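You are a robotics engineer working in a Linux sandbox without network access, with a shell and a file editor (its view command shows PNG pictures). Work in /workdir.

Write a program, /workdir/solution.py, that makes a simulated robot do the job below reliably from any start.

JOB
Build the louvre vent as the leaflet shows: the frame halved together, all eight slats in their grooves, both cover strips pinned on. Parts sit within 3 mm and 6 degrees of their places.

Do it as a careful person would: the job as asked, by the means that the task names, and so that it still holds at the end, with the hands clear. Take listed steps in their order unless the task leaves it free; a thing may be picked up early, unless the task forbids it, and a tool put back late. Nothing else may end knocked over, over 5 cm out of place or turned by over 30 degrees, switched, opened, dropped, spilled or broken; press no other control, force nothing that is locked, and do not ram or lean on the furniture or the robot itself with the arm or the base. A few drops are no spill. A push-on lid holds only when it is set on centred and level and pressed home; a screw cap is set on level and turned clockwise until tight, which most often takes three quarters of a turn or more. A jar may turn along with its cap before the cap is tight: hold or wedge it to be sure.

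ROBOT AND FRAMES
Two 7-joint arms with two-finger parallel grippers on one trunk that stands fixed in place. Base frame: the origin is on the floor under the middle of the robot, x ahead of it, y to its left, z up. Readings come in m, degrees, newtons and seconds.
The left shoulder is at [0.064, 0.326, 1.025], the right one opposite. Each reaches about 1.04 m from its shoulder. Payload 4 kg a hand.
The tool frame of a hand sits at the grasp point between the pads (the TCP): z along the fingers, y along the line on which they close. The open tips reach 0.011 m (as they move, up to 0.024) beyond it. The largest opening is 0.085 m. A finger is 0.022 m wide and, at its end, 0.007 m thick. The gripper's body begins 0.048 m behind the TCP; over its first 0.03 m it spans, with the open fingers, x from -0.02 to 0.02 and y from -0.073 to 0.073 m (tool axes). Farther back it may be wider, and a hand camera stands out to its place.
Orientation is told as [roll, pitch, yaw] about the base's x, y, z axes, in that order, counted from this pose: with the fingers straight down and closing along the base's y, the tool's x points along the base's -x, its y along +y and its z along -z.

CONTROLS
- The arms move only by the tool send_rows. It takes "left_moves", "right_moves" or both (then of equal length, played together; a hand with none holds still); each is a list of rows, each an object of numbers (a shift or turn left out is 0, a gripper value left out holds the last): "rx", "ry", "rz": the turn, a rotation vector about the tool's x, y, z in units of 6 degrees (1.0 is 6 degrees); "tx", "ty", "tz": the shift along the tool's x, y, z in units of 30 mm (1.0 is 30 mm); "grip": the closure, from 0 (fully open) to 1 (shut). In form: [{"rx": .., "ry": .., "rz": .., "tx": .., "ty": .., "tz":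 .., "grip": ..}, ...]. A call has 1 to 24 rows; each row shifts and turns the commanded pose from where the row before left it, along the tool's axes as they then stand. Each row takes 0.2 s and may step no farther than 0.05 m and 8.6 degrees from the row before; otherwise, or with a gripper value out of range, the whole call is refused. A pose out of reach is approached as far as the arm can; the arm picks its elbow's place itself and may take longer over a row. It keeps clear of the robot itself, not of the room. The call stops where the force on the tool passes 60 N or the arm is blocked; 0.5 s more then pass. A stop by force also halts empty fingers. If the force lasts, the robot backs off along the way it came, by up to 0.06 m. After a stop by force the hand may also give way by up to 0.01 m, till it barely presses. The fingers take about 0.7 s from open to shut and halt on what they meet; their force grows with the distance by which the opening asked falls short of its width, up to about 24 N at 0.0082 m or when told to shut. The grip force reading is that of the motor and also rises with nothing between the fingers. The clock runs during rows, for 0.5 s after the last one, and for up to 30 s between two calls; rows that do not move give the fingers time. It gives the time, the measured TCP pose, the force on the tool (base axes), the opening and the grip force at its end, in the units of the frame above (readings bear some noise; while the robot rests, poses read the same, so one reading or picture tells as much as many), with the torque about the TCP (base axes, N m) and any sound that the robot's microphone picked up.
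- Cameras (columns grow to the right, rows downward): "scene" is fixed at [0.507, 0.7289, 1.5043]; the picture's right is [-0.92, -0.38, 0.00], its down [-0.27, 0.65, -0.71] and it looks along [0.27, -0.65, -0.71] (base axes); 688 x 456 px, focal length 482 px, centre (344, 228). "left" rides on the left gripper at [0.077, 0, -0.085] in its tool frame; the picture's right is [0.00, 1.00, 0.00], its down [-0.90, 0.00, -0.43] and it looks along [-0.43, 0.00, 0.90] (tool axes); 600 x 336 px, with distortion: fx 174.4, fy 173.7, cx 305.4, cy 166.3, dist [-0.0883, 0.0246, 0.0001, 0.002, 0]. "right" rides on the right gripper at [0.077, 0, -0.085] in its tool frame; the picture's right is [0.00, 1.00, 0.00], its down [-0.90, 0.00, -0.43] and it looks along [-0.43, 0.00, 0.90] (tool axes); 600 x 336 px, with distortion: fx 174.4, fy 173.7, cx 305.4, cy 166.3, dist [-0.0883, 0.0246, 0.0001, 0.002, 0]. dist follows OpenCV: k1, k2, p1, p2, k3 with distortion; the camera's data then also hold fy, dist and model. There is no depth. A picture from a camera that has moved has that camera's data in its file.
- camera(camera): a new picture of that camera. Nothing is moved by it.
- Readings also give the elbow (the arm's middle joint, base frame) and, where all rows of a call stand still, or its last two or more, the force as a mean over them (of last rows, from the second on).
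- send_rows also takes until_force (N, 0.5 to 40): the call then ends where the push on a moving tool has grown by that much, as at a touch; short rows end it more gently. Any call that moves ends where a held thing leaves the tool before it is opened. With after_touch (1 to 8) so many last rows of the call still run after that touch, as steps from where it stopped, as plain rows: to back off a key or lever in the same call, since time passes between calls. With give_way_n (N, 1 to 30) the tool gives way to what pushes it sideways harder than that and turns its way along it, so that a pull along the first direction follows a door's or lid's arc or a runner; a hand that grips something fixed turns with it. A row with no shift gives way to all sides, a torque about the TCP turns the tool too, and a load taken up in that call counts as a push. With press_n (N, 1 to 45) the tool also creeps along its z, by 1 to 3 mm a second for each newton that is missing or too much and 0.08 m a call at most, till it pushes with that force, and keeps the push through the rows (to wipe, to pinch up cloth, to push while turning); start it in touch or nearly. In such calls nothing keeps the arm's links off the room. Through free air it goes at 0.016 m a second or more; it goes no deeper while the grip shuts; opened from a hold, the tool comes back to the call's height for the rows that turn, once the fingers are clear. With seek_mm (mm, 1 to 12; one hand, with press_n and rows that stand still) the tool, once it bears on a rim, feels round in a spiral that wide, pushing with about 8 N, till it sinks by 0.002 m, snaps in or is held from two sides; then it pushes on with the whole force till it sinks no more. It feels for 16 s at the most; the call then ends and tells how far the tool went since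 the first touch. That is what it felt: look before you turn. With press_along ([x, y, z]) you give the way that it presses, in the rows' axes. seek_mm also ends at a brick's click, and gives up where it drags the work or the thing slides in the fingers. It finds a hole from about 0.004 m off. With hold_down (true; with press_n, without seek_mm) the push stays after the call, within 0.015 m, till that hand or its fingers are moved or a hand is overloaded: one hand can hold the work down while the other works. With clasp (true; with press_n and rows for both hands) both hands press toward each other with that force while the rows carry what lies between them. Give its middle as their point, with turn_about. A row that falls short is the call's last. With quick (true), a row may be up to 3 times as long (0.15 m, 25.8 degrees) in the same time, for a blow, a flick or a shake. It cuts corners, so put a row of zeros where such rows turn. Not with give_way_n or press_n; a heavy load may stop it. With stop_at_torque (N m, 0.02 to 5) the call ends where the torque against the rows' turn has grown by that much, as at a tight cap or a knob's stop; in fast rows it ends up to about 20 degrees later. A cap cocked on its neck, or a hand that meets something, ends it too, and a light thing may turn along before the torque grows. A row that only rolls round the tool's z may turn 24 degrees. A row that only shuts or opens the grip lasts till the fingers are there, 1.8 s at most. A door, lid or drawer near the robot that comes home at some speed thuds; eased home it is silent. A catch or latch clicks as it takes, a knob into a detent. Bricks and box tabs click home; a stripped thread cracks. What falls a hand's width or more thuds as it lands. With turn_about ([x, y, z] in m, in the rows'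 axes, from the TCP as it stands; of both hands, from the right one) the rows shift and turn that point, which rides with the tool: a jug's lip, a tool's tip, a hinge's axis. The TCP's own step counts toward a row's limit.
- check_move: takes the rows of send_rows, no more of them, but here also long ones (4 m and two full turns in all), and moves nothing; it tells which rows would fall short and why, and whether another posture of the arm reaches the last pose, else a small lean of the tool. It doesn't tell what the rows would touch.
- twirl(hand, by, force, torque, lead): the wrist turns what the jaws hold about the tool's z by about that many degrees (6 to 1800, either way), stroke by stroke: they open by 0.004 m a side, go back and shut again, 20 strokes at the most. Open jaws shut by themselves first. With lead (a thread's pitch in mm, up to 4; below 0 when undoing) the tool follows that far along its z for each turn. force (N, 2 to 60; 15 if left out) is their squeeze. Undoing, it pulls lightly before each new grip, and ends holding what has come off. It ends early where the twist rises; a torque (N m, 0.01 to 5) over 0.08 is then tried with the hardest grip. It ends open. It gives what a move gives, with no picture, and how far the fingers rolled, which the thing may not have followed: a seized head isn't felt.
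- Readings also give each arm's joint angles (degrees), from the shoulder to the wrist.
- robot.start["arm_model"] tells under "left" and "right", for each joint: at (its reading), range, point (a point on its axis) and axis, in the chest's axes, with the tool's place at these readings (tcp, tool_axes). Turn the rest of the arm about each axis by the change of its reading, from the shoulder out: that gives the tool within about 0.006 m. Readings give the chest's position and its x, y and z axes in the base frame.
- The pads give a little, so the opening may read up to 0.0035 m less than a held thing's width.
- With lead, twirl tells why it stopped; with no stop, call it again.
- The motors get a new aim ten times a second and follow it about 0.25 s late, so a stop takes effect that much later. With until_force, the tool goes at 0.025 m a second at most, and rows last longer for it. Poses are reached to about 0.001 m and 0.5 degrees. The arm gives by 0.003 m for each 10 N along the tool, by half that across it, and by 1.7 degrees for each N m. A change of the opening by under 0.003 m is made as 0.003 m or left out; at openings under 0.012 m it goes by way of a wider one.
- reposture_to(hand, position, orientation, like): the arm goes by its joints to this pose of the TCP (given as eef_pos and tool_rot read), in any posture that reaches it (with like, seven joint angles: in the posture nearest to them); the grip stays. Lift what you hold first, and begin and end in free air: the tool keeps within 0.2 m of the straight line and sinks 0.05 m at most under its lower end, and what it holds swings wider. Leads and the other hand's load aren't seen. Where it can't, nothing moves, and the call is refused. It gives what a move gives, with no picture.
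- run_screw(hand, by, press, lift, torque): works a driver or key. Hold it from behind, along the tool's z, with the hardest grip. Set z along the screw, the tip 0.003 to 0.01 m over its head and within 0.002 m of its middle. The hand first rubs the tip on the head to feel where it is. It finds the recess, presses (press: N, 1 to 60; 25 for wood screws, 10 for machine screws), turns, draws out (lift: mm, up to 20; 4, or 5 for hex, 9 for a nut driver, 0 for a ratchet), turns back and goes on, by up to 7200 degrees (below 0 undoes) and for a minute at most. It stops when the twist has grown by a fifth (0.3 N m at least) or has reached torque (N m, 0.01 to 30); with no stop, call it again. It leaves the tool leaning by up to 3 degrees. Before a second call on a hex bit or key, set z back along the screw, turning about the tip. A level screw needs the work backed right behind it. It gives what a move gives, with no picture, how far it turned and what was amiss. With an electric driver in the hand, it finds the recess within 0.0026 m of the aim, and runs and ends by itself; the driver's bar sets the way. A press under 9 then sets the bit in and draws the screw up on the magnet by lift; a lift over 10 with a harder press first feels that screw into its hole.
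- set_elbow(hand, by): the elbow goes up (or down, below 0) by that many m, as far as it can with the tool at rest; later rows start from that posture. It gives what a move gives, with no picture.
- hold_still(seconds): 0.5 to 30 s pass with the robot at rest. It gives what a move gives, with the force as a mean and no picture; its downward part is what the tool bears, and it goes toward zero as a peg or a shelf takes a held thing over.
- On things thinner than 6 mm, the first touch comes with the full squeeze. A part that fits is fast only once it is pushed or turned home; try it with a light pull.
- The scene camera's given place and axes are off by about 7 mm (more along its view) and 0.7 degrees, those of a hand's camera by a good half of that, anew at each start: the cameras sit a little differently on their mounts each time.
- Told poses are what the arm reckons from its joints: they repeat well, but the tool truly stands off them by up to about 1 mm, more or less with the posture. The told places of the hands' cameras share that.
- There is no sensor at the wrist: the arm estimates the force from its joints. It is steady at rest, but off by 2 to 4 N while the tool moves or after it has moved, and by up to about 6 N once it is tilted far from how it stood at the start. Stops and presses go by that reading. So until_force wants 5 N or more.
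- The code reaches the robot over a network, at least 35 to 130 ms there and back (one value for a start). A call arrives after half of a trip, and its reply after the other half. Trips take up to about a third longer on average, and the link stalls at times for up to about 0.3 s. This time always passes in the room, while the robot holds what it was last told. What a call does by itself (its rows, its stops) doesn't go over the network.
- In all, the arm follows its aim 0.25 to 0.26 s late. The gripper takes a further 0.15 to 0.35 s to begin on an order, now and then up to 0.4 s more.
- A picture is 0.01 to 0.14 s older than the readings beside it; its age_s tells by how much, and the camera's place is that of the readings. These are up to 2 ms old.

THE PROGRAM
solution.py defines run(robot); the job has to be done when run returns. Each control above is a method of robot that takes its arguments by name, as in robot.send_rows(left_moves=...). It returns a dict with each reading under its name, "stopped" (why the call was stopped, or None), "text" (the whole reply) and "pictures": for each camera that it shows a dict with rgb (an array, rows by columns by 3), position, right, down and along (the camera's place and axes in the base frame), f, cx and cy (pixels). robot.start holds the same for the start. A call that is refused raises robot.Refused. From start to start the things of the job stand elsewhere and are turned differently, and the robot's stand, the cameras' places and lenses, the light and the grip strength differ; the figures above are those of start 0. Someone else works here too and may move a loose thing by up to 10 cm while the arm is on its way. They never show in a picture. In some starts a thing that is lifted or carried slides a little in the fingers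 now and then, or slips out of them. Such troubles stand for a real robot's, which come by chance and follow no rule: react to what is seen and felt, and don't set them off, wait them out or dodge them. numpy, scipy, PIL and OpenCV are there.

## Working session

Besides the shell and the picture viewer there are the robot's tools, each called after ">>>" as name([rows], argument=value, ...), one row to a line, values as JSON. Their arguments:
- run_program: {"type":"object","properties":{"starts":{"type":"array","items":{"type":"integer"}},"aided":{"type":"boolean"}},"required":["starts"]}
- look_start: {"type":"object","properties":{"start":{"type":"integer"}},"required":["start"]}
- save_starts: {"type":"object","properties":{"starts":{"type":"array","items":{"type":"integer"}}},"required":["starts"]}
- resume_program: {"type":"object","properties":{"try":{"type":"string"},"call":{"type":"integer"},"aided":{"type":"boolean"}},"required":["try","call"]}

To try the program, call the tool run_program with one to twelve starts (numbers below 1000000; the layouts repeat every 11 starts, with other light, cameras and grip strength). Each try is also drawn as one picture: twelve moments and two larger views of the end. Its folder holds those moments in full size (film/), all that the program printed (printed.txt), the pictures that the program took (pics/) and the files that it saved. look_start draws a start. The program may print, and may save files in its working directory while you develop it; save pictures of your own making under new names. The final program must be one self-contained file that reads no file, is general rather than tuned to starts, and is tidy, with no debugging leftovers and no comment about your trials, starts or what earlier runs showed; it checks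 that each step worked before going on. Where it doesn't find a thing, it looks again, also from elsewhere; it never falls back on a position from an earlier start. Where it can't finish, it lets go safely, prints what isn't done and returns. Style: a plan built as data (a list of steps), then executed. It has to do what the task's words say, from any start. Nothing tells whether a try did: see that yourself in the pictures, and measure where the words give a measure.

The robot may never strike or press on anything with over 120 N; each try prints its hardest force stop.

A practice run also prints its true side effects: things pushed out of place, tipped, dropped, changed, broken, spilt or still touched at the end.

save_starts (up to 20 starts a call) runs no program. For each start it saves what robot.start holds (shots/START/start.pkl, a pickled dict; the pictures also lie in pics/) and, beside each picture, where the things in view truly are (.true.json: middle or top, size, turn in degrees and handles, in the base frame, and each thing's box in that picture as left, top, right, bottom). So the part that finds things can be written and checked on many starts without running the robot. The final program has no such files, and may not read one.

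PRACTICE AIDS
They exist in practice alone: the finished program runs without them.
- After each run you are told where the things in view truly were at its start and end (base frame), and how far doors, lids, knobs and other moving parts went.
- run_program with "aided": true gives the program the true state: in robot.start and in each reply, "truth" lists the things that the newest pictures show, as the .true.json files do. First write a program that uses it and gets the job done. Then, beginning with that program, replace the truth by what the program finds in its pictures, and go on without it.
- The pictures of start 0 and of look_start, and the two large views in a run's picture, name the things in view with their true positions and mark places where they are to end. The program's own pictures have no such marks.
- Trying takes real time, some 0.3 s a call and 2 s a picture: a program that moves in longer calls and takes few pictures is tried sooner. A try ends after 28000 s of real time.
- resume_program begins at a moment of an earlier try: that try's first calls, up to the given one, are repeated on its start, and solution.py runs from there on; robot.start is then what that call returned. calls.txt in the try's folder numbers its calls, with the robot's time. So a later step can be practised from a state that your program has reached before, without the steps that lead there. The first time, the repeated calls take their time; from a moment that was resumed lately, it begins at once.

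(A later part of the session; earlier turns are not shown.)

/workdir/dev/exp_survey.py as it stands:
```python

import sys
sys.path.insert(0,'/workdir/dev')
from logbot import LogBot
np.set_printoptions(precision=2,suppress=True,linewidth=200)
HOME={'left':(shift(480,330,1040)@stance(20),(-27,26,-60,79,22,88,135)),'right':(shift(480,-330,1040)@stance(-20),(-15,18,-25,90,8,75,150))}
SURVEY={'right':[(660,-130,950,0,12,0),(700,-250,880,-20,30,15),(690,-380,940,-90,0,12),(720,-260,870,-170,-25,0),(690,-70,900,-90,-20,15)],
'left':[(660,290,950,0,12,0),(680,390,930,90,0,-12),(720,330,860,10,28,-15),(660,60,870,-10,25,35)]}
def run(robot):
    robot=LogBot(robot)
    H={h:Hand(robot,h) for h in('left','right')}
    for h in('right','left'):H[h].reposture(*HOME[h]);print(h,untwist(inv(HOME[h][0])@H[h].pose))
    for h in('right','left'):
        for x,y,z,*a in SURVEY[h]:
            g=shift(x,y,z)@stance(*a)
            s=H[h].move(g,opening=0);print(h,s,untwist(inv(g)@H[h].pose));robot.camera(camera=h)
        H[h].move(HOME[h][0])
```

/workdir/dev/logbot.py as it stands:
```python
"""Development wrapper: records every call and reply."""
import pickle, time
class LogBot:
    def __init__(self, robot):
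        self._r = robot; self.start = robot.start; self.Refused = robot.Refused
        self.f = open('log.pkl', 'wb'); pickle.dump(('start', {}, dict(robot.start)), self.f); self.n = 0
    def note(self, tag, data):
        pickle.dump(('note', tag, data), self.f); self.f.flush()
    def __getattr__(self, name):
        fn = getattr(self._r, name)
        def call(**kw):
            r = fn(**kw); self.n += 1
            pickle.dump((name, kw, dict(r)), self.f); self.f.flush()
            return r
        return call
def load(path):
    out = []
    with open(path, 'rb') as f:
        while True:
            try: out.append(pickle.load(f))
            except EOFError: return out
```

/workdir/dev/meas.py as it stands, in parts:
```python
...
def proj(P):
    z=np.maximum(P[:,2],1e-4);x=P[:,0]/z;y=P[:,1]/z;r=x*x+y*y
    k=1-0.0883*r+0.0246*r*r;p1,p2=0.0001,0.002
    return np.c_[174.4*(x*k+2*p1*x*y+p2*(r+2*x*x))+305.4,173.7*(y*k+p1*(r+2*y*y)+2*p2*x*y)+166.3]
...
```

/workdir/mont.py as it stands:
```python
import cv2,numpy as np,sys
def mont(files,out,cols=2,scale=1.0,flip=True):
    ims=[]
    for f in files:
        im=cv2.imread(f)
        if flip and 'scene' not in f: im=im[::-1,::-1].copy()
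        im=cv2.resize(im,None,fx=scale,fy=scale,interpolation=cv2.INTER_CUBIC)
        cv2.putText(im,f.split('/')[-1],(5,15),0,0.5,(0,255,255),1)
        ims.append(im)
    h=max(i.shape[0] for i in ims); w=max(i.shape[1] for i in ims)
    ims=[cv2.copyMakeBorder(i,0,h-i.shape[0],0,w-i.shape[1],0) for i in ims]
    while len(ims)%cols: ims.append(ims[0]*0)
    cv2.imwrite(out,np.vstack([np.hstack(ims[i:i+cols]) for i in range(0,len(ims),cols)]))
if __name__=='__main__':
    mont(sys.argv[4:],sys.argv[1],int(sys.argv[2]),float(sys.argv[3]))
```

>>> run_program(starts=[3,10])

```text
start 3: the program ran to its end; ended at 46 s after 22 calls; force stops 0; side effects: none; picture: runs/006_start3/film.png
truly, at the start (base frame, m): far vent side middle [0.775, 0.002, 0.762], turned -91.0 degrees; near vent side middle [0.631, -0.016, 0.762], turned -90.0 degrees; vent end middle [0.732, -0.232, 0.762], turned -86.0 degrees; cover strip middle [0.811, -0.351, 0.746], turned 1.0 degrees; vent end middle [0.739, -0.277, 0.762], turned -89.0 degrees; cover strip middle [0.767, -0.419, 0.746], turned 4.0 degrees; louvre slat middle [0.778, 0.46, 0.769], turned -94.0 degrees; louvre slat middle [0.776, 0.431, 0.769], turned -94.0 degrees; louvre slat middle [0.774, 0.403, 0.769], turned -94.0 degrees; louvre slat middle [0.772, 0.374, 0.769], turned -94.0 degrees; louvre slat middle [0.77, 0.345, 0.769], turned -94.0 degrees; louvre slat middle [0.768, 0.316, 0.769], turned -94.0 degrees; louvre slat middle [0.766, 0.287, 0.769], turned -94.0 degrees; louvre slat middle [0.764, 0.258, 0.769], turned -94.0 degrees; headed pin middle [0.613, 0.386, 0.769], turned -76.0 degrees; headed pin middle [0.623, 0.349, 0.769], turned -76.0 degrees
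truly, at the end (base frame, m): far vent side middle [0.775, 0.002, 0.762], turned -91.0 degrees; near vent side middle [0.631, -0.016, 0.762], turned -90.0 degrees; vent end middle [0.732, -0.232, 0.762], turned -86.0 degrees; cover strip middle [0.811, -0.351, 0.746], turned 1.0 degrees; vent end middle [0.739, -0.277, 0.762], turned -89.0 degrees; cover strip middle [0.767, -0.419, 0.746], turned 4.0 degrees; louvre slat middle [0.778, 0.46, 0.769], turned -94.0 degrees; louvre slat middle [0.776, 0.431, 0.769], turned -94.0 degrees; louvre slat middle [0.774, 0.403, 0.769], turned -94.0 degrees; louvre slat middle [0.772, 0.374, 0.769], turned -94.0 degrees; louvre slat middle [0.77, 0.345, 0.769], turned -94.0 degrees; louvre slat middle [0.768, 0.316, 0.769], turned -94.0 degrees; louvre slat middle [0.766, 0.287, 0.769], turned -94.0 degrees; louvre slat middle [0.764, 0.258, 0.769], turned -94.0 degrees; headed pin middle [0.613, 0.386, 0.769], turned -76.0 degrees; headed pin middle [0.623, 0.349, 0.769], turned -76.0 degrees
right [-0.04 -0.41  0.1  -0.1  -0.1  -0.  ]
left [-0.06 -0.13 -0.1  -0.3   0.1  -0.1 ]
right None [-0.38 -0.3  -0.33 -0.08  0.2   0.1 ]
right None [ 1.02  0.46  1.35 -0.15  0.15 -0.23]
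right None [0.3  0.17 0.14 0.3  0.08 0.12]
right None [ 0.09 -0.44  0.71  0.04 -0.1  -0.09]
right None [ 0.04 -0.31 -0.4   0.29  0.08  0.1 ]
left None [-0.26 -0.8  -0.25  0.2  -0.3   0.  ]
left None [ 1.1  -0.52  0.42  0.3   0.61 -0.03]
left None [-0.07 -1.89  0.84  0.43 -0.07  0.24]
left None [-0.85  0.62 -0.61  0.06 -0.31 -0.33]

start 10: the program ran to its end; ended at 39 s after 22 calls; force stops 0; side effects: none; picture: runs/006_start10/film.png
truly, at the start (base frame, m): far vent side middle [0.828, -0.022, 0.762], turned -96.0 degrees; near vent side middle [0.637, 0.0, 0.762], turned -98.0 degrees; vent end middle [0.752, -0.223, 0.762], turned -91.0 degrees; cover strip middle [0.717, -0.347, 0.746], turned 1.0 degrees; vent end middle [0.739, -0.288, 0.762], turned -96.0 degrees; cover strip middle [0.829, -0.441, 0.746], turned -13.0 degrees; louvre slat middle [0.781, 0.398, 0.769], turned -95.0 degrees; louvre slat middle [0.778, 0.369, 0.769], turned -95.0 degrees; louvre slat middle [0.776, 0.34, 0.769], turned -95.0 degrees; louvre slat middle [0.774, 0.311, 0.769], turned -95.0 degrees; louvre slat middle [0.771, 0.283, 0.769], turned -95.0 degrees; louvre slat middle [0.769, 0.254, 0.769], turned -95.0 degrees; louvre slat middle [0.767, 0.225, 0.769], turned -95.0 degrees; louvre slat middle [0.764, 0.196, 0.769], turned -95.0 degrees; headed pin middle [0.614, 0.376, 0.769], turned -92.0 degrees; headed pin middle [0.612, 0.338, 0.769], turned -92.0 degrees
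truly, at the end (base frame, m): far vent side middle [0.828, -0.022, 0.762], turned -96.0 degrees; near vent side middle [0.637, 0.0, 0.762], turned -98.0 degrees; vent end middle [0.752, -0.223, 0.762], turned -91.0 degrees; cover strip middle [0.717, -0.347, 0.746], turned 1.0 degrees; vent end middle [0.739, -0.288, 0.762], turned -96.0 degrees; cover strip middle [0.829, -0.441, 0.746], turned -13.0 degrees; louvre slat middle [0.781, 0.398, 0.769], turned -95.0 degrees; louvre slat middle [0.778, 0.369, 0.769], turned -95.0 degrees; louvre slat middle [0.776, 0.34, 0.769], turned -95.0 degrees; louvre slat middle [0.774, 0.311, 0.769], turned -95.0 degrees; louvre slat middle [0.771, 0.283, 0.769], turned -95.0 degrees; louvre slat middle [0.769, 0.254, 0.769], turned -95.0 degrees; louvre slat middle [0.767, 0.225, 0.769], turned -95.0 degrees; louvre slat middle [0.764, 0.196, 0.769], turned -95.0 degrees; headed pin middle [0.614, 0.376, 0.769], turned -92.0 degrees; headed pin middle [0.612, 0.338, 0.769], turned -92.0 degrees
right [ 0.16  0.15 -0.4  -0.   -0.1  -0.1 ]
left [-0.38  0.18  0.3  -0.3  -0.    0.1 ]
right None [0.03 0.3  0.61 0.12 0.1  0.1 ]
right None [-0.34 -1.07  0.35 -0.21  0.17  0.05]
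right None [ 0.6  -0.77  0.76  0.2   0.15  0.24]
right None [-0.27  0.39  0.42  0.07  0.1   0.27]
right None [-0.22 -0.04  0.9   0.12 -0.06  0.26]
left None [-0.68 -0.5   0.15  0.32  0.3  -0.39]
left None [-0.1   0.17 -0.14  0.2   0.5  -0.52]
left None [-0.79 -0.59 -0.34  0.33  0.17 -0.02]
left None [-1.93  1.3  -0.65  0.19 -0.2  -0.48]
```

```bash
cd /workdir; python mont.py v/a.png 3 0.9 $(ls runs/006_start3/pics/*.png | grep -v 000_)
```

```text
(no output)
```

View /workdir/v/a.png

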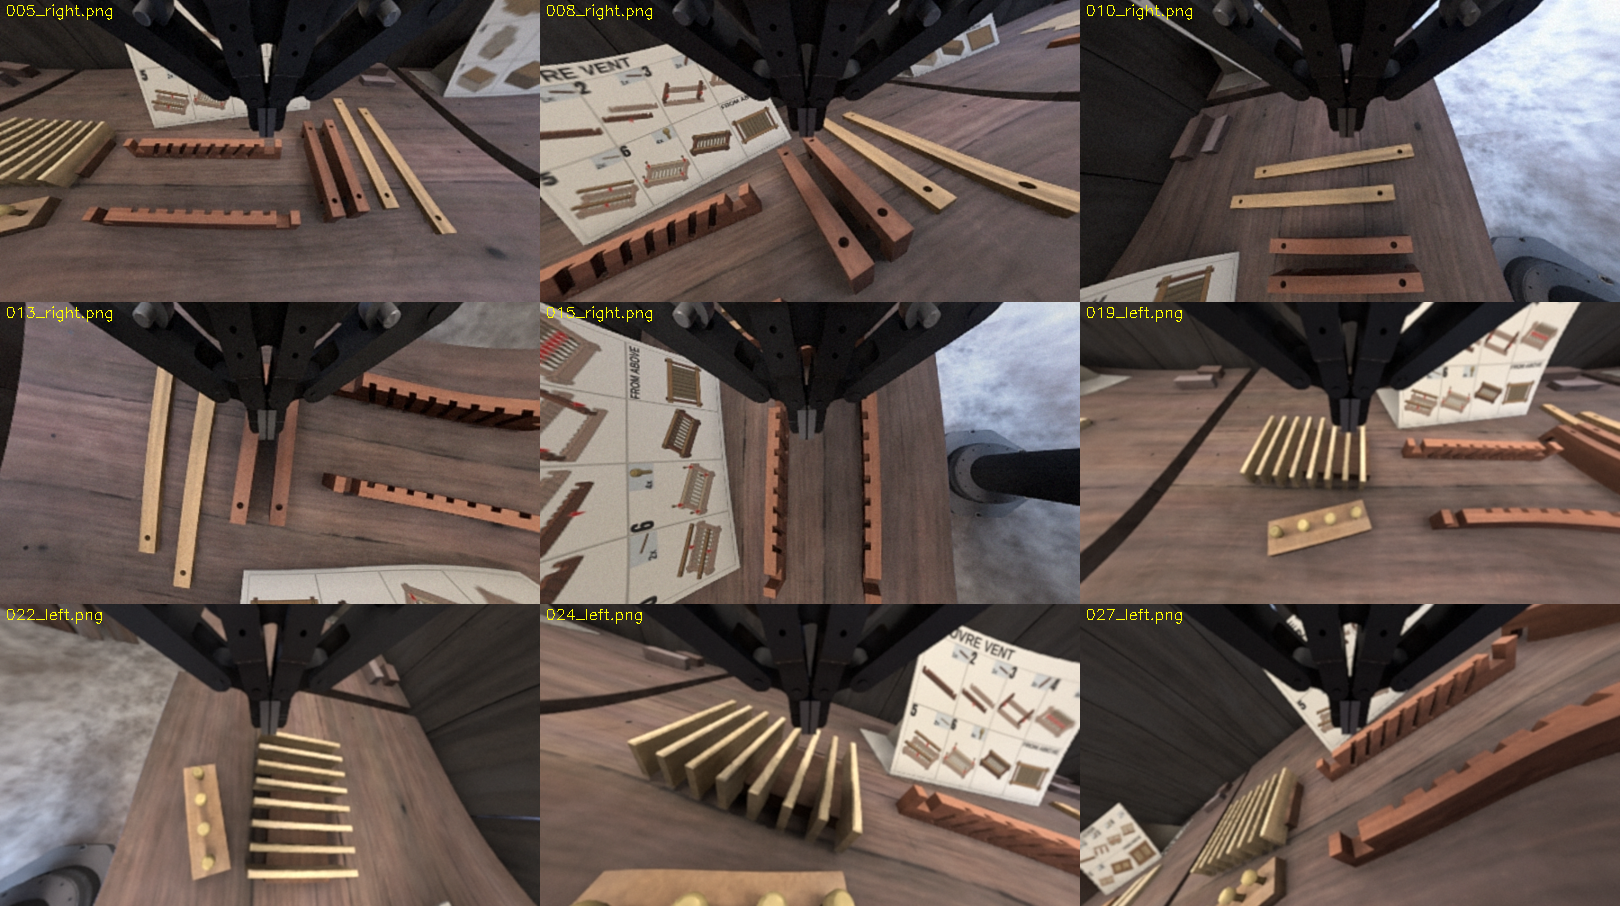

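```bash
cd /workdir; sed -i 's/;print(h,untwist(inv(HOME\[h\]\[0\])@H\[h\].pose))//; s/;print(h,s,untwist(inv(g)@H\[h\].pose));/;print(h,s) if s or norm(untwist(inv(g)@H[h].pose))>4 else 0;/' dev/exp_survey.py; cat src/a_geom.py src/c_hand.py dev/exp_survey.py > solution.py; python -c "import solution"; tail -12 solution.py
```

```text
HOME={'left':(shift(480,330,1040)@stance(20),(-27,26,-60,79,22,88,135)),'right':(shift(480,-330,1040)@stance(-20),(-15,18,-25,90,8,75,150))}
SURVEY={'right':[(660,-130,950,0,12,0),(700,-250,880,-20,30,15),(690,-380,940,-90,0,12),(720,-260,870,-170,-25,0),(690,-70,900,-90,-20,15)],
'left':[(660,290,950,0,12,0),(680,390,930,90,0,-12),(720,330,860,10,28,-15),(660,60,870,-10,25,35)]}
def run(robot):
    robot=LogBot(robot)
    H={h:Hand(robot,h) for h in('left','right')}
    for h in('right','left'):H[h].reposture(*HOME[h])
    for h in('right','left'):
        for x,y,z,*a in SURVEY[h]:
            g=shift(x,y,z)@stance(*a)
            s=H[h].move(g,opening=0);print(h,s) if s or norm(untwist(inv(g)@H[h].pose))>4 else 0;robot.camera(camera=h)
        H[h].move(HOME[h][0])
```

>>> run_program(starts=[0,1,13,4,5,6,18,19,9], aided=true)

```text
start 0: the program ran to its end; ended at 39 s after 22 calls; force stops 0; side effects: none; picture: runs/007_start0/film.png
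truly, at the start (base frame, m): far vent side middle [0.849, -0.017, 0.762], turned -93.0 degrees; near vent side middle [0.565, 0.029, 0.762], turned -94.0 degrees; vent end middle [0.797, -0.232, 0.762], turned -95.0 degrees; cover strip middle [0.755, -0.345, 0.746], turned -2.0 degrees; vent end middle [0.721, -0.297, 0.762], turned -90.0 degrees; cover strip middle [0.768, -0.446, 0.746], turned 6.0 degrees; louvre slat middle [0.773, 0.446, 0.769], turned -98.0 degrees; louvre slat middle [0.769, 0.418, 0.769], turned -98.0 degrees; louvre slat middle [0.766, 0.389, 0.769], turned -98.0 degrees; louvre slat middle [0.762, 0.36, 0.769], turned -98.0 degrees; louvre slat middle [0.758, 0.331, 0.769], turned -98.0 degrees; louvre slat middle [0.754, 0.303, 0.769], turned -98.0 degrees; louvre slat middle [0.75, 0.274, 0.769], turned -98.0 degrees; louvre slat middle [0.746, 0.245, 0.769], turned -98.0 degrees; headed pin middle [0.606, 0.396, 0.769], turned -94.0 degrees; headed pin middle [0.603, 0.358, 0.769], turned -94.0 degrees
truly, at the end (base frame, m): far vent side middle [0.849, -0.017, 0.762], turned -93.0 degrees; near vent side middle [0.565, 0.029, 0.762], turned -94.0 degrees; vent end middle [0.797, -0.232, 0.762], turned -95.0 degrees; cover strip middle [0.755, -0.345, 0.746], turned -2.0 degrees; vent end middle [0.721, -0.297, 0.762], turned -90.0 degrees; cover strip middle [0.768, -0.446, 0.746], turned 6.0 degrees; louvre slat middle [0.773, 0.446, 0.769], turned -98.0 degrees; louvre slat middle [0.769, 0.418, 0.769], turned -98.0 degrees; louvre slat middle [0.766, 0.389, 0.769], turned -98.0 degrees; louvre slat middle [0.762, 0.36, 0.769], turned -98.0 degrees; louvre slat middle [0.758, 0.331, 0.769], turned -98.0 degrees; louvre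 slat middle [0.754, 0.303, 0.769], turned -98.0 degrees; louvre slat middle [0.75, 0.274, 0.769], turned -98.0 degrees; louvre slat middle [0.746, 0.245, 0.769], turned -98.0 degrees; headed pin middle [0.606, 0.396, 0.769], turned -94.0 degrees; headed pin middle [0.603, 0.358, 0.769], turned -94.0 degrees

start 1: the program ran to its end; ended at 32 s after 22 calls; force stops 0; side effects: none; picture: runs/007_start1/film.png
truly, at the start (base frame, m): far vent side middle [0.838, -0.018, 0.762], turned -103.0 degrees; near vent side middle [0.655, 0.026, 0.762], turned -91.0 degrees; vent end middle [0.692, -0.223, 0.762], turned -90.0 degrees; cover strip middle [0.755, -0.344, 0.746], turned -3.0 degrees; vent end middle [0.733, -0.277, 0.762], turned -92.0 degrees; cover strip middle [0.726, -0.429, 0.746], turned 8.0 degrees; louvre slat middle [0.736, 0.452, 0.769], turned -91.0 degrees; louvre slat middle [0.736, 0.423, 0.769], turned -91.0 degrees; louvre slat middle [0.735, 0.394, 0.769], turned -91.0 degrees; louvre slat middle [0.735, 0.365, 0.769], turned -91.0 degrees; louvre slat middle [0.734, 0.336, 0.769], turned -91.0 degrees; louvre slat middle [0.734, 0.307, 0.769], turned -91.0 degrees; louvre slat middle [0.733, 0.278, 0.769], turned -91.0 degrees; louvre slat middle [0.733, 0.249, 0.769], turned -91.0 degrees; headed pin middle [0.581, 0.366, 0.769], turned -78.0 degrees; headed pin middle [0.589, 0.329, 0.769], turned -78.0 degrees
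truly, at the end (base frame, m): far vent side middle [0.838, -0.018, 0.762], turned -103.0 degrees; near vent side middle [0.655, 0.026, 0.762], turned -91.0 degrees; vent end middle [0.692, -0.223, 0.762], turned -90.0 degrees; cover strip middle [0.755, -0.344, 0.746], turned -3.0 degrees; vent end middle [0.733, -0.277, 0.762], turned -92.0 degrees; cover strip middle [0.726, -0.429, 0.746], turned 8.0 degrees; louvre slat middle [0.736, 0.452, 0.769], turned -91.0 degrees; louvre slat middle [0.736, 0.423, 0.769], turned -91.0 degrees; louvre slat middle [0.735, 0.394, 0.769], turned -91.0 degrees; louvre slat middle [0.735, 0.365, 0.769], turned -91.0 degrees; louvre slat middle [0.734, 0.336, 0.769], turned -91.0 degrees; louvre slat middle [0.734, 0.307, 0.769], turned -91.0 degrees; louvre slat middle [0.733, 0.278, 0.769], turned -91.0 degrees; louvre slat middle [0.733, 0.249, 0.769], turned -91.0 degrees; headed pin middle [0.581, 0.366, 0.769], turned -78.0 degrees; headed pin middle [0.589, 0.329, 0.769], turned -78.0 degrees

start 13: the program ran to its end; ended at 31 s after 22 calls; force stops 0; side effects: none; picture: runs/007_start13/film.png
truly, at the start (base frame, m): far vent side middle [0.824, -0.016, 0.762], turned -79.0 degrees; near vent side middle [0.568, 0.028, 0.762], turned -92.0 degrees; vent end middle [0.801, -0.229, 0.762], turned -92.0 degrees; cover strip middle [0.77, -0.337, 0.746], turned -3.0 degrees; vent end middle [0.687, -0.284, 0.762], turned -93.0 degrees; cover strip middle [0.694, -0.419, 0.746], turned -1.0 degrees; louvre slat middle [0.726, 0.438, 0.769], turned -81.0 degrees; louvre slat middle [0.73, 0.409, 0.769], turned -81.0 degrees; louvre slat middle [0.735, 0.38, 0.769], turned -81.0 degrees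; louvre slat middle [0.739, 0.352, 0.769], turned -81.0 degrees; louvre slat middle [0.743, 0.323, 0.769], turned -81.0 degrees; louvre slat middle [0.748, 0.294, 0.769], turned -81.0 degrees; louvre slat middle [0.752, 0.266, 0.769], turned -81.0 degrees; louvre slat middle [0.757, 0.237, 0.769], turned -81.0 degrees; headed pin middle [0.613, 0.348, 0.769], turned -89.0 degrees; headed pin middle [0.613, 0.31, 0.769], turned -89.0 degrees
truly, at the end (base frame, m): far vent side middle [0.824, -0.016, 0.762], turned -79.0 degrees; near vent side middle [0.568, 0.028, 0.762], turned -92.0 degrees; vent end middle [0.801, -0.229, 0.762], turned -92.0 degrees; cover strip middle [0.77, -0.337, 0.746], turned -3.0 degrees; vent end middle [0.687, -0.284, 0.762], turned -93.0 degrees; cover strip middle [0.694, -0.419, 0.746], turned -1.0 degrees; louvre slat middle [0.726, 0.438, 0.769], turned -81.0 degrees; louvre slat middle [0.73, 0.409, 0.769], turned -81.0 degrees; louvre slat middle [0.735, 0.38, 0.769], turned -81.0 degrees; louvre slat middle [0.739, 0.352, 0.769], turned -81.0 degrees; louvre slat middle [0.743, 0.323, 0.769], turned -81.0 degrees; louvre slat middle [0.748, 0.294, 0.769], turned -81.0 degrees; louvre slat middle [0.752, 0.266, 0.769], turned -81.0 degrees; louvre slat middle [0.757, 0.237, 0.769], turned -81.0 degrees; headed pin middle [0.613, 0.348, 0.769], turned -89.0 degrees; headed pin middle [0.613, 0.31, 0.769], turned -89.0 degrees

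start 4: the program ran to its end; ended at 30 s after 22 calls; force stops 0; side effects: none; picture: runs/007_start4/film.png
truly, at the start (base frame, m): far vent side middle [0.788, -0.019, 0.762], turned -77.0 degrees; near vent side middle [0.695, 0.014, 0.762], turned -85.0 degrees; vent end middle [0.679, -0.232, 0.762], turned -93.0 degrees; cover strip middle [0.85, -0.345, 0.746], turned 3.0 degrees; vent end middle [0.681, -0.276, 0.762], turned -90.0 degrees; cover strip middle [0.719, -0.443, 0.746], turned -16.0 degrees; louvre slat middle [0.769, 0.437, 0.769], turned -93.0 degrees; louvre slat middle [0.767, 0.408, 0.769], turned -93.0 degrees; louvre slat middle [0.765, 0.379, 0.769], turned -93.0 degrees; louvre slat middle [0.764, 0.35, 0.769], turned -93.0 degrees; louvre slat middle [0.762, 0.321, 0.769], turned -93.0 degrees; louvre slat middle [0.76, 0.292, 0.769], turned -93.0 degrees; louvre slat middle [0.759, 0.263, 0.769], turned -93.0 degrees; louvre slat middle [0.757, 0.234, 0.769], turned -93.0 degrees; headed pin middle [0.575, 0.372, 0.769], turned -92.0 degrees; headed pin middle [0.574, 0.334, 0.769], turned -92.0 degrees
truly, at the end (base frame, m): far vent side middle [0.788, -0.019, 0.762], turned -77.0 degrees; near vent side middle [0.695, 0.014, 0.762], turned -85.0 degrees; vent end middle [0.679, -0.232, 0.762], turned -93.0 degrees; cover strip middle [0.85, -0.345, 0.746], turned 3.0 degrees; vent end middle [0.681, -0.276, 0.762], turned -90.0 degrees; cover strip middle [0.719, -0.443, 0.746], turned -16.0 degrees; louvre slat middle [0.769, 0.437, 0.769], turned -93.0 degrees; louvre slat middle [0.767, 0.408, 0.769], turned -93.0 degrees; louvre slat middle [0.765, 0.379, 0.769], turned -93.0 degrees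; louvre slat middle [0.764, 0.35, 0.769], turned -93.0 degrees; louvre slat middle [0.762, 0.321, 0.769], turned -93.0 degrees; louvre slat middle [0.76, 0.292, 0.769], turned -93.0 degrees; louvre slat middle [0.759, 0.263, 0.769], turned -93.0 degrees; louvre slat middle [0.757, 0.234, 0.769], turned -93.0 degrees; headed pin middle [0.575, 0.372, 0.769], turned -92.0 degrees; headed pin middle [0.574, 0.334, 0.769], turned -92.0 degrees

start 5: the program ran to its end; ended at 46 s after 22 calls; force stops 0; side effects: none; picture: runs/007_start5/film.png
truly, at the start (base frame, m): far vent side middle [0.791, -0.026, 0.762], turned -110.0 degrees; near vent side middle [0.603, -0.015, 0.762], turned -105.0 degrees; vent end middle [0.692, -0.224, 0.762], turned -91.0 degrees; cover strip middle [0.723, -0.334, 0.746], turned 0.0 degrees; vent end middle [0.663, -0.278, 0.762], turned -97.0 degrees; cover strip middle [0.784, -0.43, 0.746], turned -10.0 degrees; louvre slat middle [0.767, 0.404, 0.769], turned -102.0 degrees; louvre slat middle [0.761, 0.376, 0.769], turned -102.0 degrees; louvre slat middle [0.755, 0.347, 0.769], turned -102.0 degrees; louvre slat middle [0.749, 0.319, 0.769], turned -102.0 degrees; louvre slat middle [0.743, 0.29, 0.769], turned -102.0 degrees; louvre slat middle [0.736, 0.262, 0.769], turned -102.0 degrees; louvre slat middle [0.73, 0.234, 0.769], turned -102.0 degrees; louvre slat middle [0.724, 0.205, 0.769], turned -102.0 degrees; headed pin middle [0.569, 0.306, 0.769], turned -82.0 degrees; headed pin middle [0.575, 0.268, 0.769], turned -82.0 degrees
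truly, at the end (base frame, m): far vent side middle [0.791, -0.026, 0.762], turned -110.0 degrees; near vent side middle [0.603, -0.015, 0.762], turned -105.0 degrees; vent end middle [0.692, -0.224, 0.762], turned -91.0 degrees; cover strip middle [0.723, -0.334, 0.746], turned 0.0 degrees; vent end middle [0.663, -0.278, 0.762], turned -97.0 degrees; cover strip middle [0.784, -0.43, 0.746], turned -10.0 degrees; louvre slat middle [0.767, 0.404, 0.769], turned -102.0 degrees; louvre slat middle [0.761, 0.376, 0.769], turned -102.0 degrees; louvre slat middle [0.755, 0.347, 0.769], turned -102.0 degrees; louvre slat middle [0.749, 0.319, 0.769], turned -102.0 degrees; louvre slat middle [0.743, 0.29, 0.769], turned -102.0 degrees; louvre slat middle [0.736, 0.262, 0.769], turned -102.0 degrees; louvre slat middle [0.73, 0.234, 0.769], turned -102.0 degrees; louvre slat middle [0.724, 0.205, 0.769], turned -102.0 degrees; headed pin middle [0.569, 0.306, 0.769], turned -82.0 degrees; headed pin middle [0.575, 0.268, 0.769], turned -82.0 degrees

start 6: the program ran to its end; ended at 45 s after 22 calls; force stops 0; side effects: none; picture: runs/007_start6/film.png
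truly, at the start (base frame, m): far vent side middle [0.86, 0.005, 0.762], turned -93.0 degrees; near vent side middle [0.701, -0.022, 0.762], turned -97.0 degrees; vent end middle [0.657, -0.23, 0.762], turned -85.0 degrees; cover strip middle [0.742, -0.352, 0.746], turned -1.0 degrees; vent end middle [0.742, -0.279, 0.762], turned -88.0 degrees; cover strip middle [0.72, -0.427, 0.746], turned -7.0 degrees; louvre slat middle [0.788, 0.415, 0.769], turned -104.0 degrees; louvre slat middle [0.781, 0.387, 0.769], turned -104.0 degrees; louvre slat middle [0.774, 0.358, 0.769], turned -104.0 degrees; louvre slat middle [0.767, 0.33, 0.769], turned -104.0 degrees; louvre slat middle [0.76, 0.302, 0.769], turned -104.0 degrees; louvre slat middle [0.753, 0.274, 0.769], turned -104.0 degrees; louvre slat middle [0.746, 0.246, 0.769], turned -104.0 degrees; louvre slat middle [0.739, 0.218, 0.769], turned -104.0 degrees; headed pin middle [0.623, 0.38, 0.769], turned -90.0 degrees; headed pin middle [0.624, 0.342, 0.769], turned -90.0 degrees
truly, at the end (base frame, m): far vent side middle [0.86, 0.005, 0.762], turned -93.0 degrees; near vent side middle [0.701, -0.022, 0.762], turned -97.0 degrees; vent end middle [0.657, -0.23, 0.762], turned -85.0 degrees; cover strip middle [0.742, -0.352, 0.746], turned -1.0 degrees; vent end middle [0.742, -0.279, 0.762], turned -88.0 degrees; cover strip middle [0.72, -0.427, 0.746], turned -7.0 degrees; louvre slat middle [0.788, 0.415, 0.769], turned -104.0 degrees; louvre slat middle [0.781, 0.387, 0.769], turned -104.0 degrees; louvre slat middle [0.774, 0.358, 0.769], turned -104.0 degrees; louvre slat middle [0.767, 0.33, 0.769], turned -104.0 degrees; louvre slat middle [0.76, 0.302, 0.769], turned -104.0 degrees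; louvre slat middle [0.753, 0.274, 0.769], turned -104.0 degrees; louvre slat middle [0.746, 0.246, 0.769], turned -104.0 degrees; louvre slat middle [0.739, 0.218, 0.769], turned -104.0 degrees; headed pin middle [0.623, 0.38, 0.769], turned -90.0 degrees; headed pin middle [0.624, 0.342, 0.769], turned -90.0 degrees

start 18: the program ran to its end; ended at 48 s after 22 calls; force stops 0; side effects: none; picture: runs/007_start18/film.png
truly, at the start (base frame, m): far vent side middle [0.821, -0.03, 0.762], turned -116.0 degrees; near vent side middle [0.657, 0.029, 0.762], turned -75.0 degrees; vent end middle [0.724, -0.234, 0.762], turned -94.0 degrees; cover strip middle [0.732, -0.338, 0.746], turned -4.0 degrees; vent end middle [0.749, -0.289, 0.762], turned -90.0 degrees; cover strip middle [0.791, -0.426, 0.746], turned -1.0 degrees; louvre slat middle [0.776, 0.433, 0.769], turned -94.0 degrees; louvre slat middle [0.774, 0.404, 0.769], turned -94.0 degrees; louvre slat middle [0.772, 0.375, 0.769], turned -94.0 degrees; louvre slat middle [0.77, 0.346, 0.769], turned -94.0 degrees; louvre slat middle [0.768, 0.317, 0.769], turned -94.0 degrees; louvre slat middle [0.766, 0.288, 0.769], turned -94.0 degrees; louvre slat middle [0.764, 0.259, 0.769], turned -94.0 degrees; louvre slat middle [0.761, 0.23, 0.769], turned -94.0 degrees; headed pin middle [0.615, 0.399, 0.769], turned -90.0 degrees; headed pin middle [0.615, 0.361, 0.769], turned -90.0 degrees
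truly, at the end (base frame, m): far vent side middle [0.821, -0.03, 0.762], turned -116.0 degrees; near vent side middle [0.657, 0.029, 0.762], turned -75.0 degrees; vent end middle [0.724, -0.234, 0.762], turned -94.0 degrees; cover strip middle [0.732, -0.338, 0.746], turned -4.0 degrees; vent end middle [0.749, -0.289, 0.762], turned -90.0 degrees; cover strip middle [0.791, -0.426, 0.746], turned -1.0 degrees; louvre slat middle [0.776, 0.433, 0.769], turned -94.0 degrees; louvre slat middle [0.774, 0.404, 0.769], turned -94.0 degrees; louvre slat middle [0.772, 0.375, 0.769], turned -94.0 degrees; louvre slat middle [0.77, 0.346, 0.769], turned -94.0 degrees; louvre slat middle [0.768, 0.317, 0.769], turned -94.0 degrees; louvre slat middle [0.766, 0.288, 0.769], turned -94.0 degrees; louvre slat middle [0.764, 0.259, 0.769], turned -94.0 degrees; louvre slat middle [0.761, 0.23, 0.769], turned -94.0 degrees; headed pin middle [0.615, 0.399, 0.769], turned -90.0 degrees; headed pin middle [0.615, 0.361, 0.769], turned -90.0 degrees

start 19: the program ran to its end; ended at 34 s after 22 calls; force stops 0; side effects: none; picture: runs/007_start19/film.png
truly, at the start (base frame, m): far vent side middle [0.794, -0.025, 0.762], turned -104.0 degrees; near vent side middle [0.626, -0.036, 0.762], turned -108.0 degrees; vent end middle [0.736, -0.228, 0.762], turned -88.0 degrees; cover strip middle [0.738, -0.342, 0.746], turned 1.0 degrees; vent end middle [0.718, -0.283, 0.762], turned -83.0 degrees; cover strip middle [0.801, -0.452, 0.746], turned 12.0 degrees; louvre slat middle [0.736, 0.422, 0.769], turned -92.0 degrees; louvre slat middle [0.735, 0.393, 0.769], turned -92.0 degrees; louvre slat middle [0.733, 0.364, 0.769], turned -92.0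 degrees; louvre slat middle [0.732, 0.335, 0.769], turned -92.0 degrees; louvre slat middle [0.731, 0.306, 0.769], turned -92.0 degrees; louvre slat middle [0.73, 0.277, 0.769], turned -92.0 degrees; louvre slat middle [0.728, 0.248, 0.769], turned -92.0 degrees; louvre slat middle [0.727, 0.219, 0.769], turned -92.0 degrees; headed pin middle [0.577, 0.284, 0.769], turned -93.0 degrees; headed pin middle [0.575, 0.246, 0.769], turned -93.0 degrees
truly, at the end (base frame, m): far vent side middle [0.794, -0.025, 0.762], turned -104.0 degrees; near vent side middle [0.626, -0.036, 0.762], turned -108.0 degrees; vent end middle [0.736, -0.228, 0.762], turned -88.0 degrees; cover strip middle [0.738, -0.342, 0.746], turned 1.0 degrees; vent end middle [0.718, -0.283, 0.762], turned -83.0 degrees; cover strip middle [0.801, -0.452, 0.746], turned 12.0 degrees; louvre slat middle [0.736, 0.422, 0.769], turned -92.0 degrees; louvre slat middle [0.735, 0.393, 0.769], turned -92.0 degrees; louvre slat middle [0.733, 0.364, 0.769], turned -92.0 degrees; louvre slat middle [0.732, 0.335, 0.769], turned -92.0 degrees; louvre slat middle [0.731, 0.306, 0.769], turned -92.0 degrees; louvre slat middle [0.73, 0.277, 0.769], turned -92.0 degrees; louvre slat middle [0.728, 0.248, 0.769], turned -92.0 degrees; louvre slat middle [0.727, 0.219, 0.769], turned -92.0 degrees; headed pin middle [0.577, 0.284, 0.769], turned -93.0 degrees; headed pin middle [0.575, 0.246, 0.769], turned -93.0 degrees

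start 9: the program ran to its end; ended at 47 s after 22 calls; force stops 0; side effects: none; picture: runs/007_start9/film.png
truly, at the start (base frame, m): far vent side middle [0.775, -0.027, 0.762], turned -97.0 degrees; near vent side middle [0.693, 0.014, 0.762], turned -91.0 degrees; vent end middle [0.757, -0.237, 0.762], turned -89.0 degrees; cover strip middle [0.778, -0.34, 0.746], turned -4.0 degrees; vent end middle [0.698, -0.281, 0.762], turned -90.0 degrees; cover strip middle [0.814, -0.418, 0.746], turned 1.0 degrees; louvre slat middle [0.782, 0.444, 0.769], turned -101.0 degrees; louvre slat middle [0.776, 0.416, 0.769], turned -101.0 degrees; louvre slat middle [0.771, 0.387, 0.769], turned -101.0 degrees; louvre slat middle [0.765, 0.359, 0.769], turned -101.0 degrees; louvre slat middle [0.76, 0.33, 0.769], turned -101.0 degrees; louvre slat middle [0.754, 0.302, 0.769], turned -101.0 degrees; louvre slat middle [0.749, 0.273, 0.769], turned -101.0 degrees; louvre slat middle [0.743, 0.245, 0.769], turned -101.0 degrees; headed pin middle [0.573, 0.252, 0.769], turned -88.0 degrees; headed pin middle [0.575, 0.214, 0.769], turned -88.0 degrees
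truly, at the end (base frame, m): far vent side middle [0.775, -0.027, 0.762], turned -97.0 degrees; near vent side middle [0.693, 0.014, 0.762], turned -91.0 degrees; vent end middle [0.757, -0.237, 0.762], turned -89.0 degrees; cover strip middle [0.778, -0.34, 0.746], turned -4.0 degrees; vent end middle [0.698, -0.281, 0.762], turned -90.0 degrees; cover strip middle [0.814, -0.418, 0.746], turned 1.0 degrees; louvre slat middle [0.782, 0.444, 0.769], turned -101.0 degrees; louvre slat middle [0.776, 0.416, 0.769], turned -101.0 degrees; louvre slat middle [0.771, 0.387, 0.769], turned -101.0 degrees; louvre slat middle [0.765, 0.359, 0.769], turned -101.0 degrees; louvre slat middle [0.76, 0.33, 0.769], turned -101.0 degrees; louvre slat middle [0.754, 0.302, 0.769], turned -101.0 degrees; louvre slat middle [0.749, 0.273, 0.769], turned -101.0 degrees; louvre slat middle [0.743, 0.245, 0.769], turned -101.0 degrees; headed pin middle [0.573, 0.252, 0.769], turned -88.0 degrees; headed pin middle [0.575, 0.214, 0.769], turned -88.0 degrees
```

```bash
cd /workdir; cat > dev/data.py <<'E'
import sys,json,glob,re,pickle,numpy as np,cv2
sys.path.insert(0,'/workdir/dev')
from logbot import load
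np.set_printoptions(precision=2,suppress=True,linewidth=220)
def truth(start):
    T={}
    for c in('scene','left','right'):
        for t in json.load(open(f'/workdir/shots/{start if start<20 else start%11}/pics/000_{c}.true.json'))['things']:
            T[(t['name'],tuple(t['centre']))]=t
    return list(T.values())
def shots(run):
    """(hand, picture, last reading) of each camera call"""
    L=load(run+'/log.pkl');last=L[0][2];out=[]
    for n,kw,r in L[1:]:
        if n=='note':continue
        if 'left_eef_pos' in r:last=r
        if n=='camera':out.append((kw['camera'],r['pictures'][kw['camera']],last))
    return L[0][2],out
SURV=sorted(glob.glob('/workdir/runs/00[67]_*'),key=lambda s:int(s.split('start')[1])%11)
E
python - <<'E'
import sys;sys.path.insert(0,'dev')
from data import *
from meas import proj
for run in SURV:
    st=int(run.split('start')[1]);s,S=shots(run);T=truth(st)
    for k in(0,2,6):
        h,p,r=S[k];C=np.array([p['right'],p['down'],p['along']]).T;im=cv2.GaussianBlur(p['rgb'].astype('f'),(0,0),1)
        def col(P):
            Pc=(P-p['position'])@C;uv=proj(Pc);ok=(uv[:,0]>5)&(uv[:,0]<595)&(uv[:,1]>5)&(uv[:,1]<185)&(Pc[:,2]>.05)
            return im[uv[ok,1].astype(int),uv[ok,0].astype(int)]
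        g=np.mgrid[.53:.84:.01,-.5:.5:.01].reshape(2,-1).T;c=col(np.c_[g,g[:,0]*0+.74]);tab=np.median(c,0)
        F=lambda c:(lambda L:np.c_[L.mean(1),L[:,0]-L[:,1],L[:,1]-L[:,2]])(np.log((c+3)/(tab+3)))
        o=f'{st} {k} {tab.round()} tabIQR{(np.percentile(F(c),75,0)-np.percentile(F(c),25,0)).round(2) if 0 else np.diff(np.percentile(F(c),[25,75],axis=0),axis=0)[0]}'
        for name in('vent','strip','slat'):
            cs=[]
            for t in T:
                if name in t['name']:
                    a=np.radians(t['yaw']+(90 if t['size'][1]>t['size'][0] else 0));u=np.linspace(-.06,.06,15)
                    cs.append(col(np.c_[t['centre'][0]+u*np.cos(a),t['centre'][1]+u*np.sin(a),u*0+t['foot_top_z'][1]]))
            cs=np.vstack(cs)
            if len(cs)>14 and(name!='slat' or k==6):f=F(cs);f=f[f[:,0]>=np.median(f[:,0])];o+=f' {name}{np.median(f,0)}'
        print(o)
E
```

```text
0 0 [102.  87.  77.] tabIQR[0.268 0.035 0.128] vent[0.275 0.162 0.112] strip[0.631 0.015 0.168]
0 2 [89. 75. 66.] tabIQR[0.255 0.046 0.133] vent[0.137 0.186 0.11 ] strip[0.597 0.009 0.196]
0 6 [104.  87.  78.] tabIQR[0.561 0.046 0.142] slat[ 0.748 -0.068  0.093]
1 0 [98. 82. 78.] tabIQR[0.306 0.042 0.144] vent[0.278 0.163 0.108] strip[0.677 0.003 0.173]
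1 2 [86. 72. 70.] tabIQR[0.323 0.047 0.149] vent[-0.202  0.173  0.092] strip[0.548 0.004 0.187]
1 6 [101.  82.  76.] tabIQR[0.695 0.054 0.148] slat[ 0.785 -0.068  0.109]
13 0 [114.  92.  78.] tabIQR[0.273 0.037 0.136] vent[0.285 0.183 0.127] strip[0.583 0.017 0.187]
13 2 [88. 70. 59.] tabIQR[0.306 0.048 0.131] vent[0.263 0.189 0.11 ] strip[0.533 0.026 0.206]
13 6 [114.  94.  81.] tabIQR[0.644 0.046 0.144] slat[ 0.624 -0.069  0.074]
3 0 [99. 82. 74.] tabIQR[0.289 0.088 0.154] vent[0.365 0.178 0.111] strip[0.652 0.    0.143]
3 2 [89. 74. 70.] tabIQR[0.237 0.059 0.157] vent[0.11  0.228 0.145] strip[0.568 0.027 0.204]
3 6 [125. 102.  90.] tabIQR[0.495 0.039 0.145] slat[ 0.703 -0.1    0.105]
4 0 [110.  83.  72.] tabIQR[0.286 0.117 0.16 ] vent[0.238 0.187 0.142] strip[ 0.613 -0.008  0.148]
4 2 [94. 70. 62.] tabIQR[0.3   0.061 0.154] vent[0.16  0.193 0.127] strip[0.608 0.013 0.216]
4 6 [121. 102.  91.] tabIQR[0.496 0.05  0.146] slat[ 0.599 -0.066  0.11 ]
5 0 [102.  85.  79.] tabIQR[0.309 0.047 0.145] vent[0.238 0.181 0.123] strip[0.571 0.016 0.187]
5 2 [100.  84.  80.] tabIQR[0.351 0.056 0.151] vent[0.189 0.204 0.119] strip[0.51  0.037 0.211]
5 6 [129. 105.  97.] tabIQR[0.476 0.033 0.126] slat[ 0.642 -0.112  0.088]
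6 0 [125. 102.  94.] tabIQR[0.296 0.059 0.142] vent[0.262 0.15  0.108] strip[ 0.628 -0.047  0.147]
6 2 [102.  82.  78.] tabIQR[0.327 0.071 0.159] vent[0.148 0.169 0.127] strip[ 0.566 -0.01   0.174]
6 6 [137. 114. 104.] tabIQR[0.492 0.043 0.128] slat[ 0.636 -0.134  0.066]
18 0 [110.  95.  88.] tabIQR[0.267 0.055 0.142] vent[0.289 0.166 0.108] strip[ 0.626 -0.007  0.158]
18 2 [102.  89.  85.] tabIQR[0.262 0.053 0.154] vent[0.161 0.207 0.132] strip[0.555 0.026 0.184]
18 6 [141. 114. 100.] tabIQR[0.477 0.041 0.134] slat[ 0.496 -0.121  0.066]
19 0 [108.  92.  89.] tabIQR[0.293 0.046 0.141] vent[0.281 0.187 0.126] strip[0.548 0.021 0.195]
19 2 [87. 74. 72.] tabIQR[0.31  0.054 0.119] vent[0.33 0.19 0.12] strip[0.58  0.029 0.227]
19 6 [93. 85. 82.] tabIQR[0.5   0.041 0.135] slat[ 0.706 -0.052  0.113]
9 0 [95. 73. 65.] tabIQR[0.248 0.069 0.149] vent[0.267 0.187 0.128] strip[0.555 0.008 0.168]
9 2 [88. 68. 60.] tabIQR[0.258 0.052 0.122] vent[0.232 0.204 0.114] strip[0.594 0.032 0.223]
9 6 [99. 82. 74.] tabIQR[0.445 0.033 0.141] slat[ 0.765 -0.075  0.108]
10 0 [119.  99.  92.] tabIQR[0.288 0.044 0.14 ] vent[0.272 0.193 0.139] strip[0.589 0.023 0.201]
10 2 [100.  83.  77.] tabIQR[0.268 0.056 0.144] vent[0.219 0.218 0.143] strip[0.56  0.042 0.223]
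10 6 [96. 81. 74.] tabIQR[0.518 0.04  0.137] slat[ 0.809 -0.078  0.104]
```

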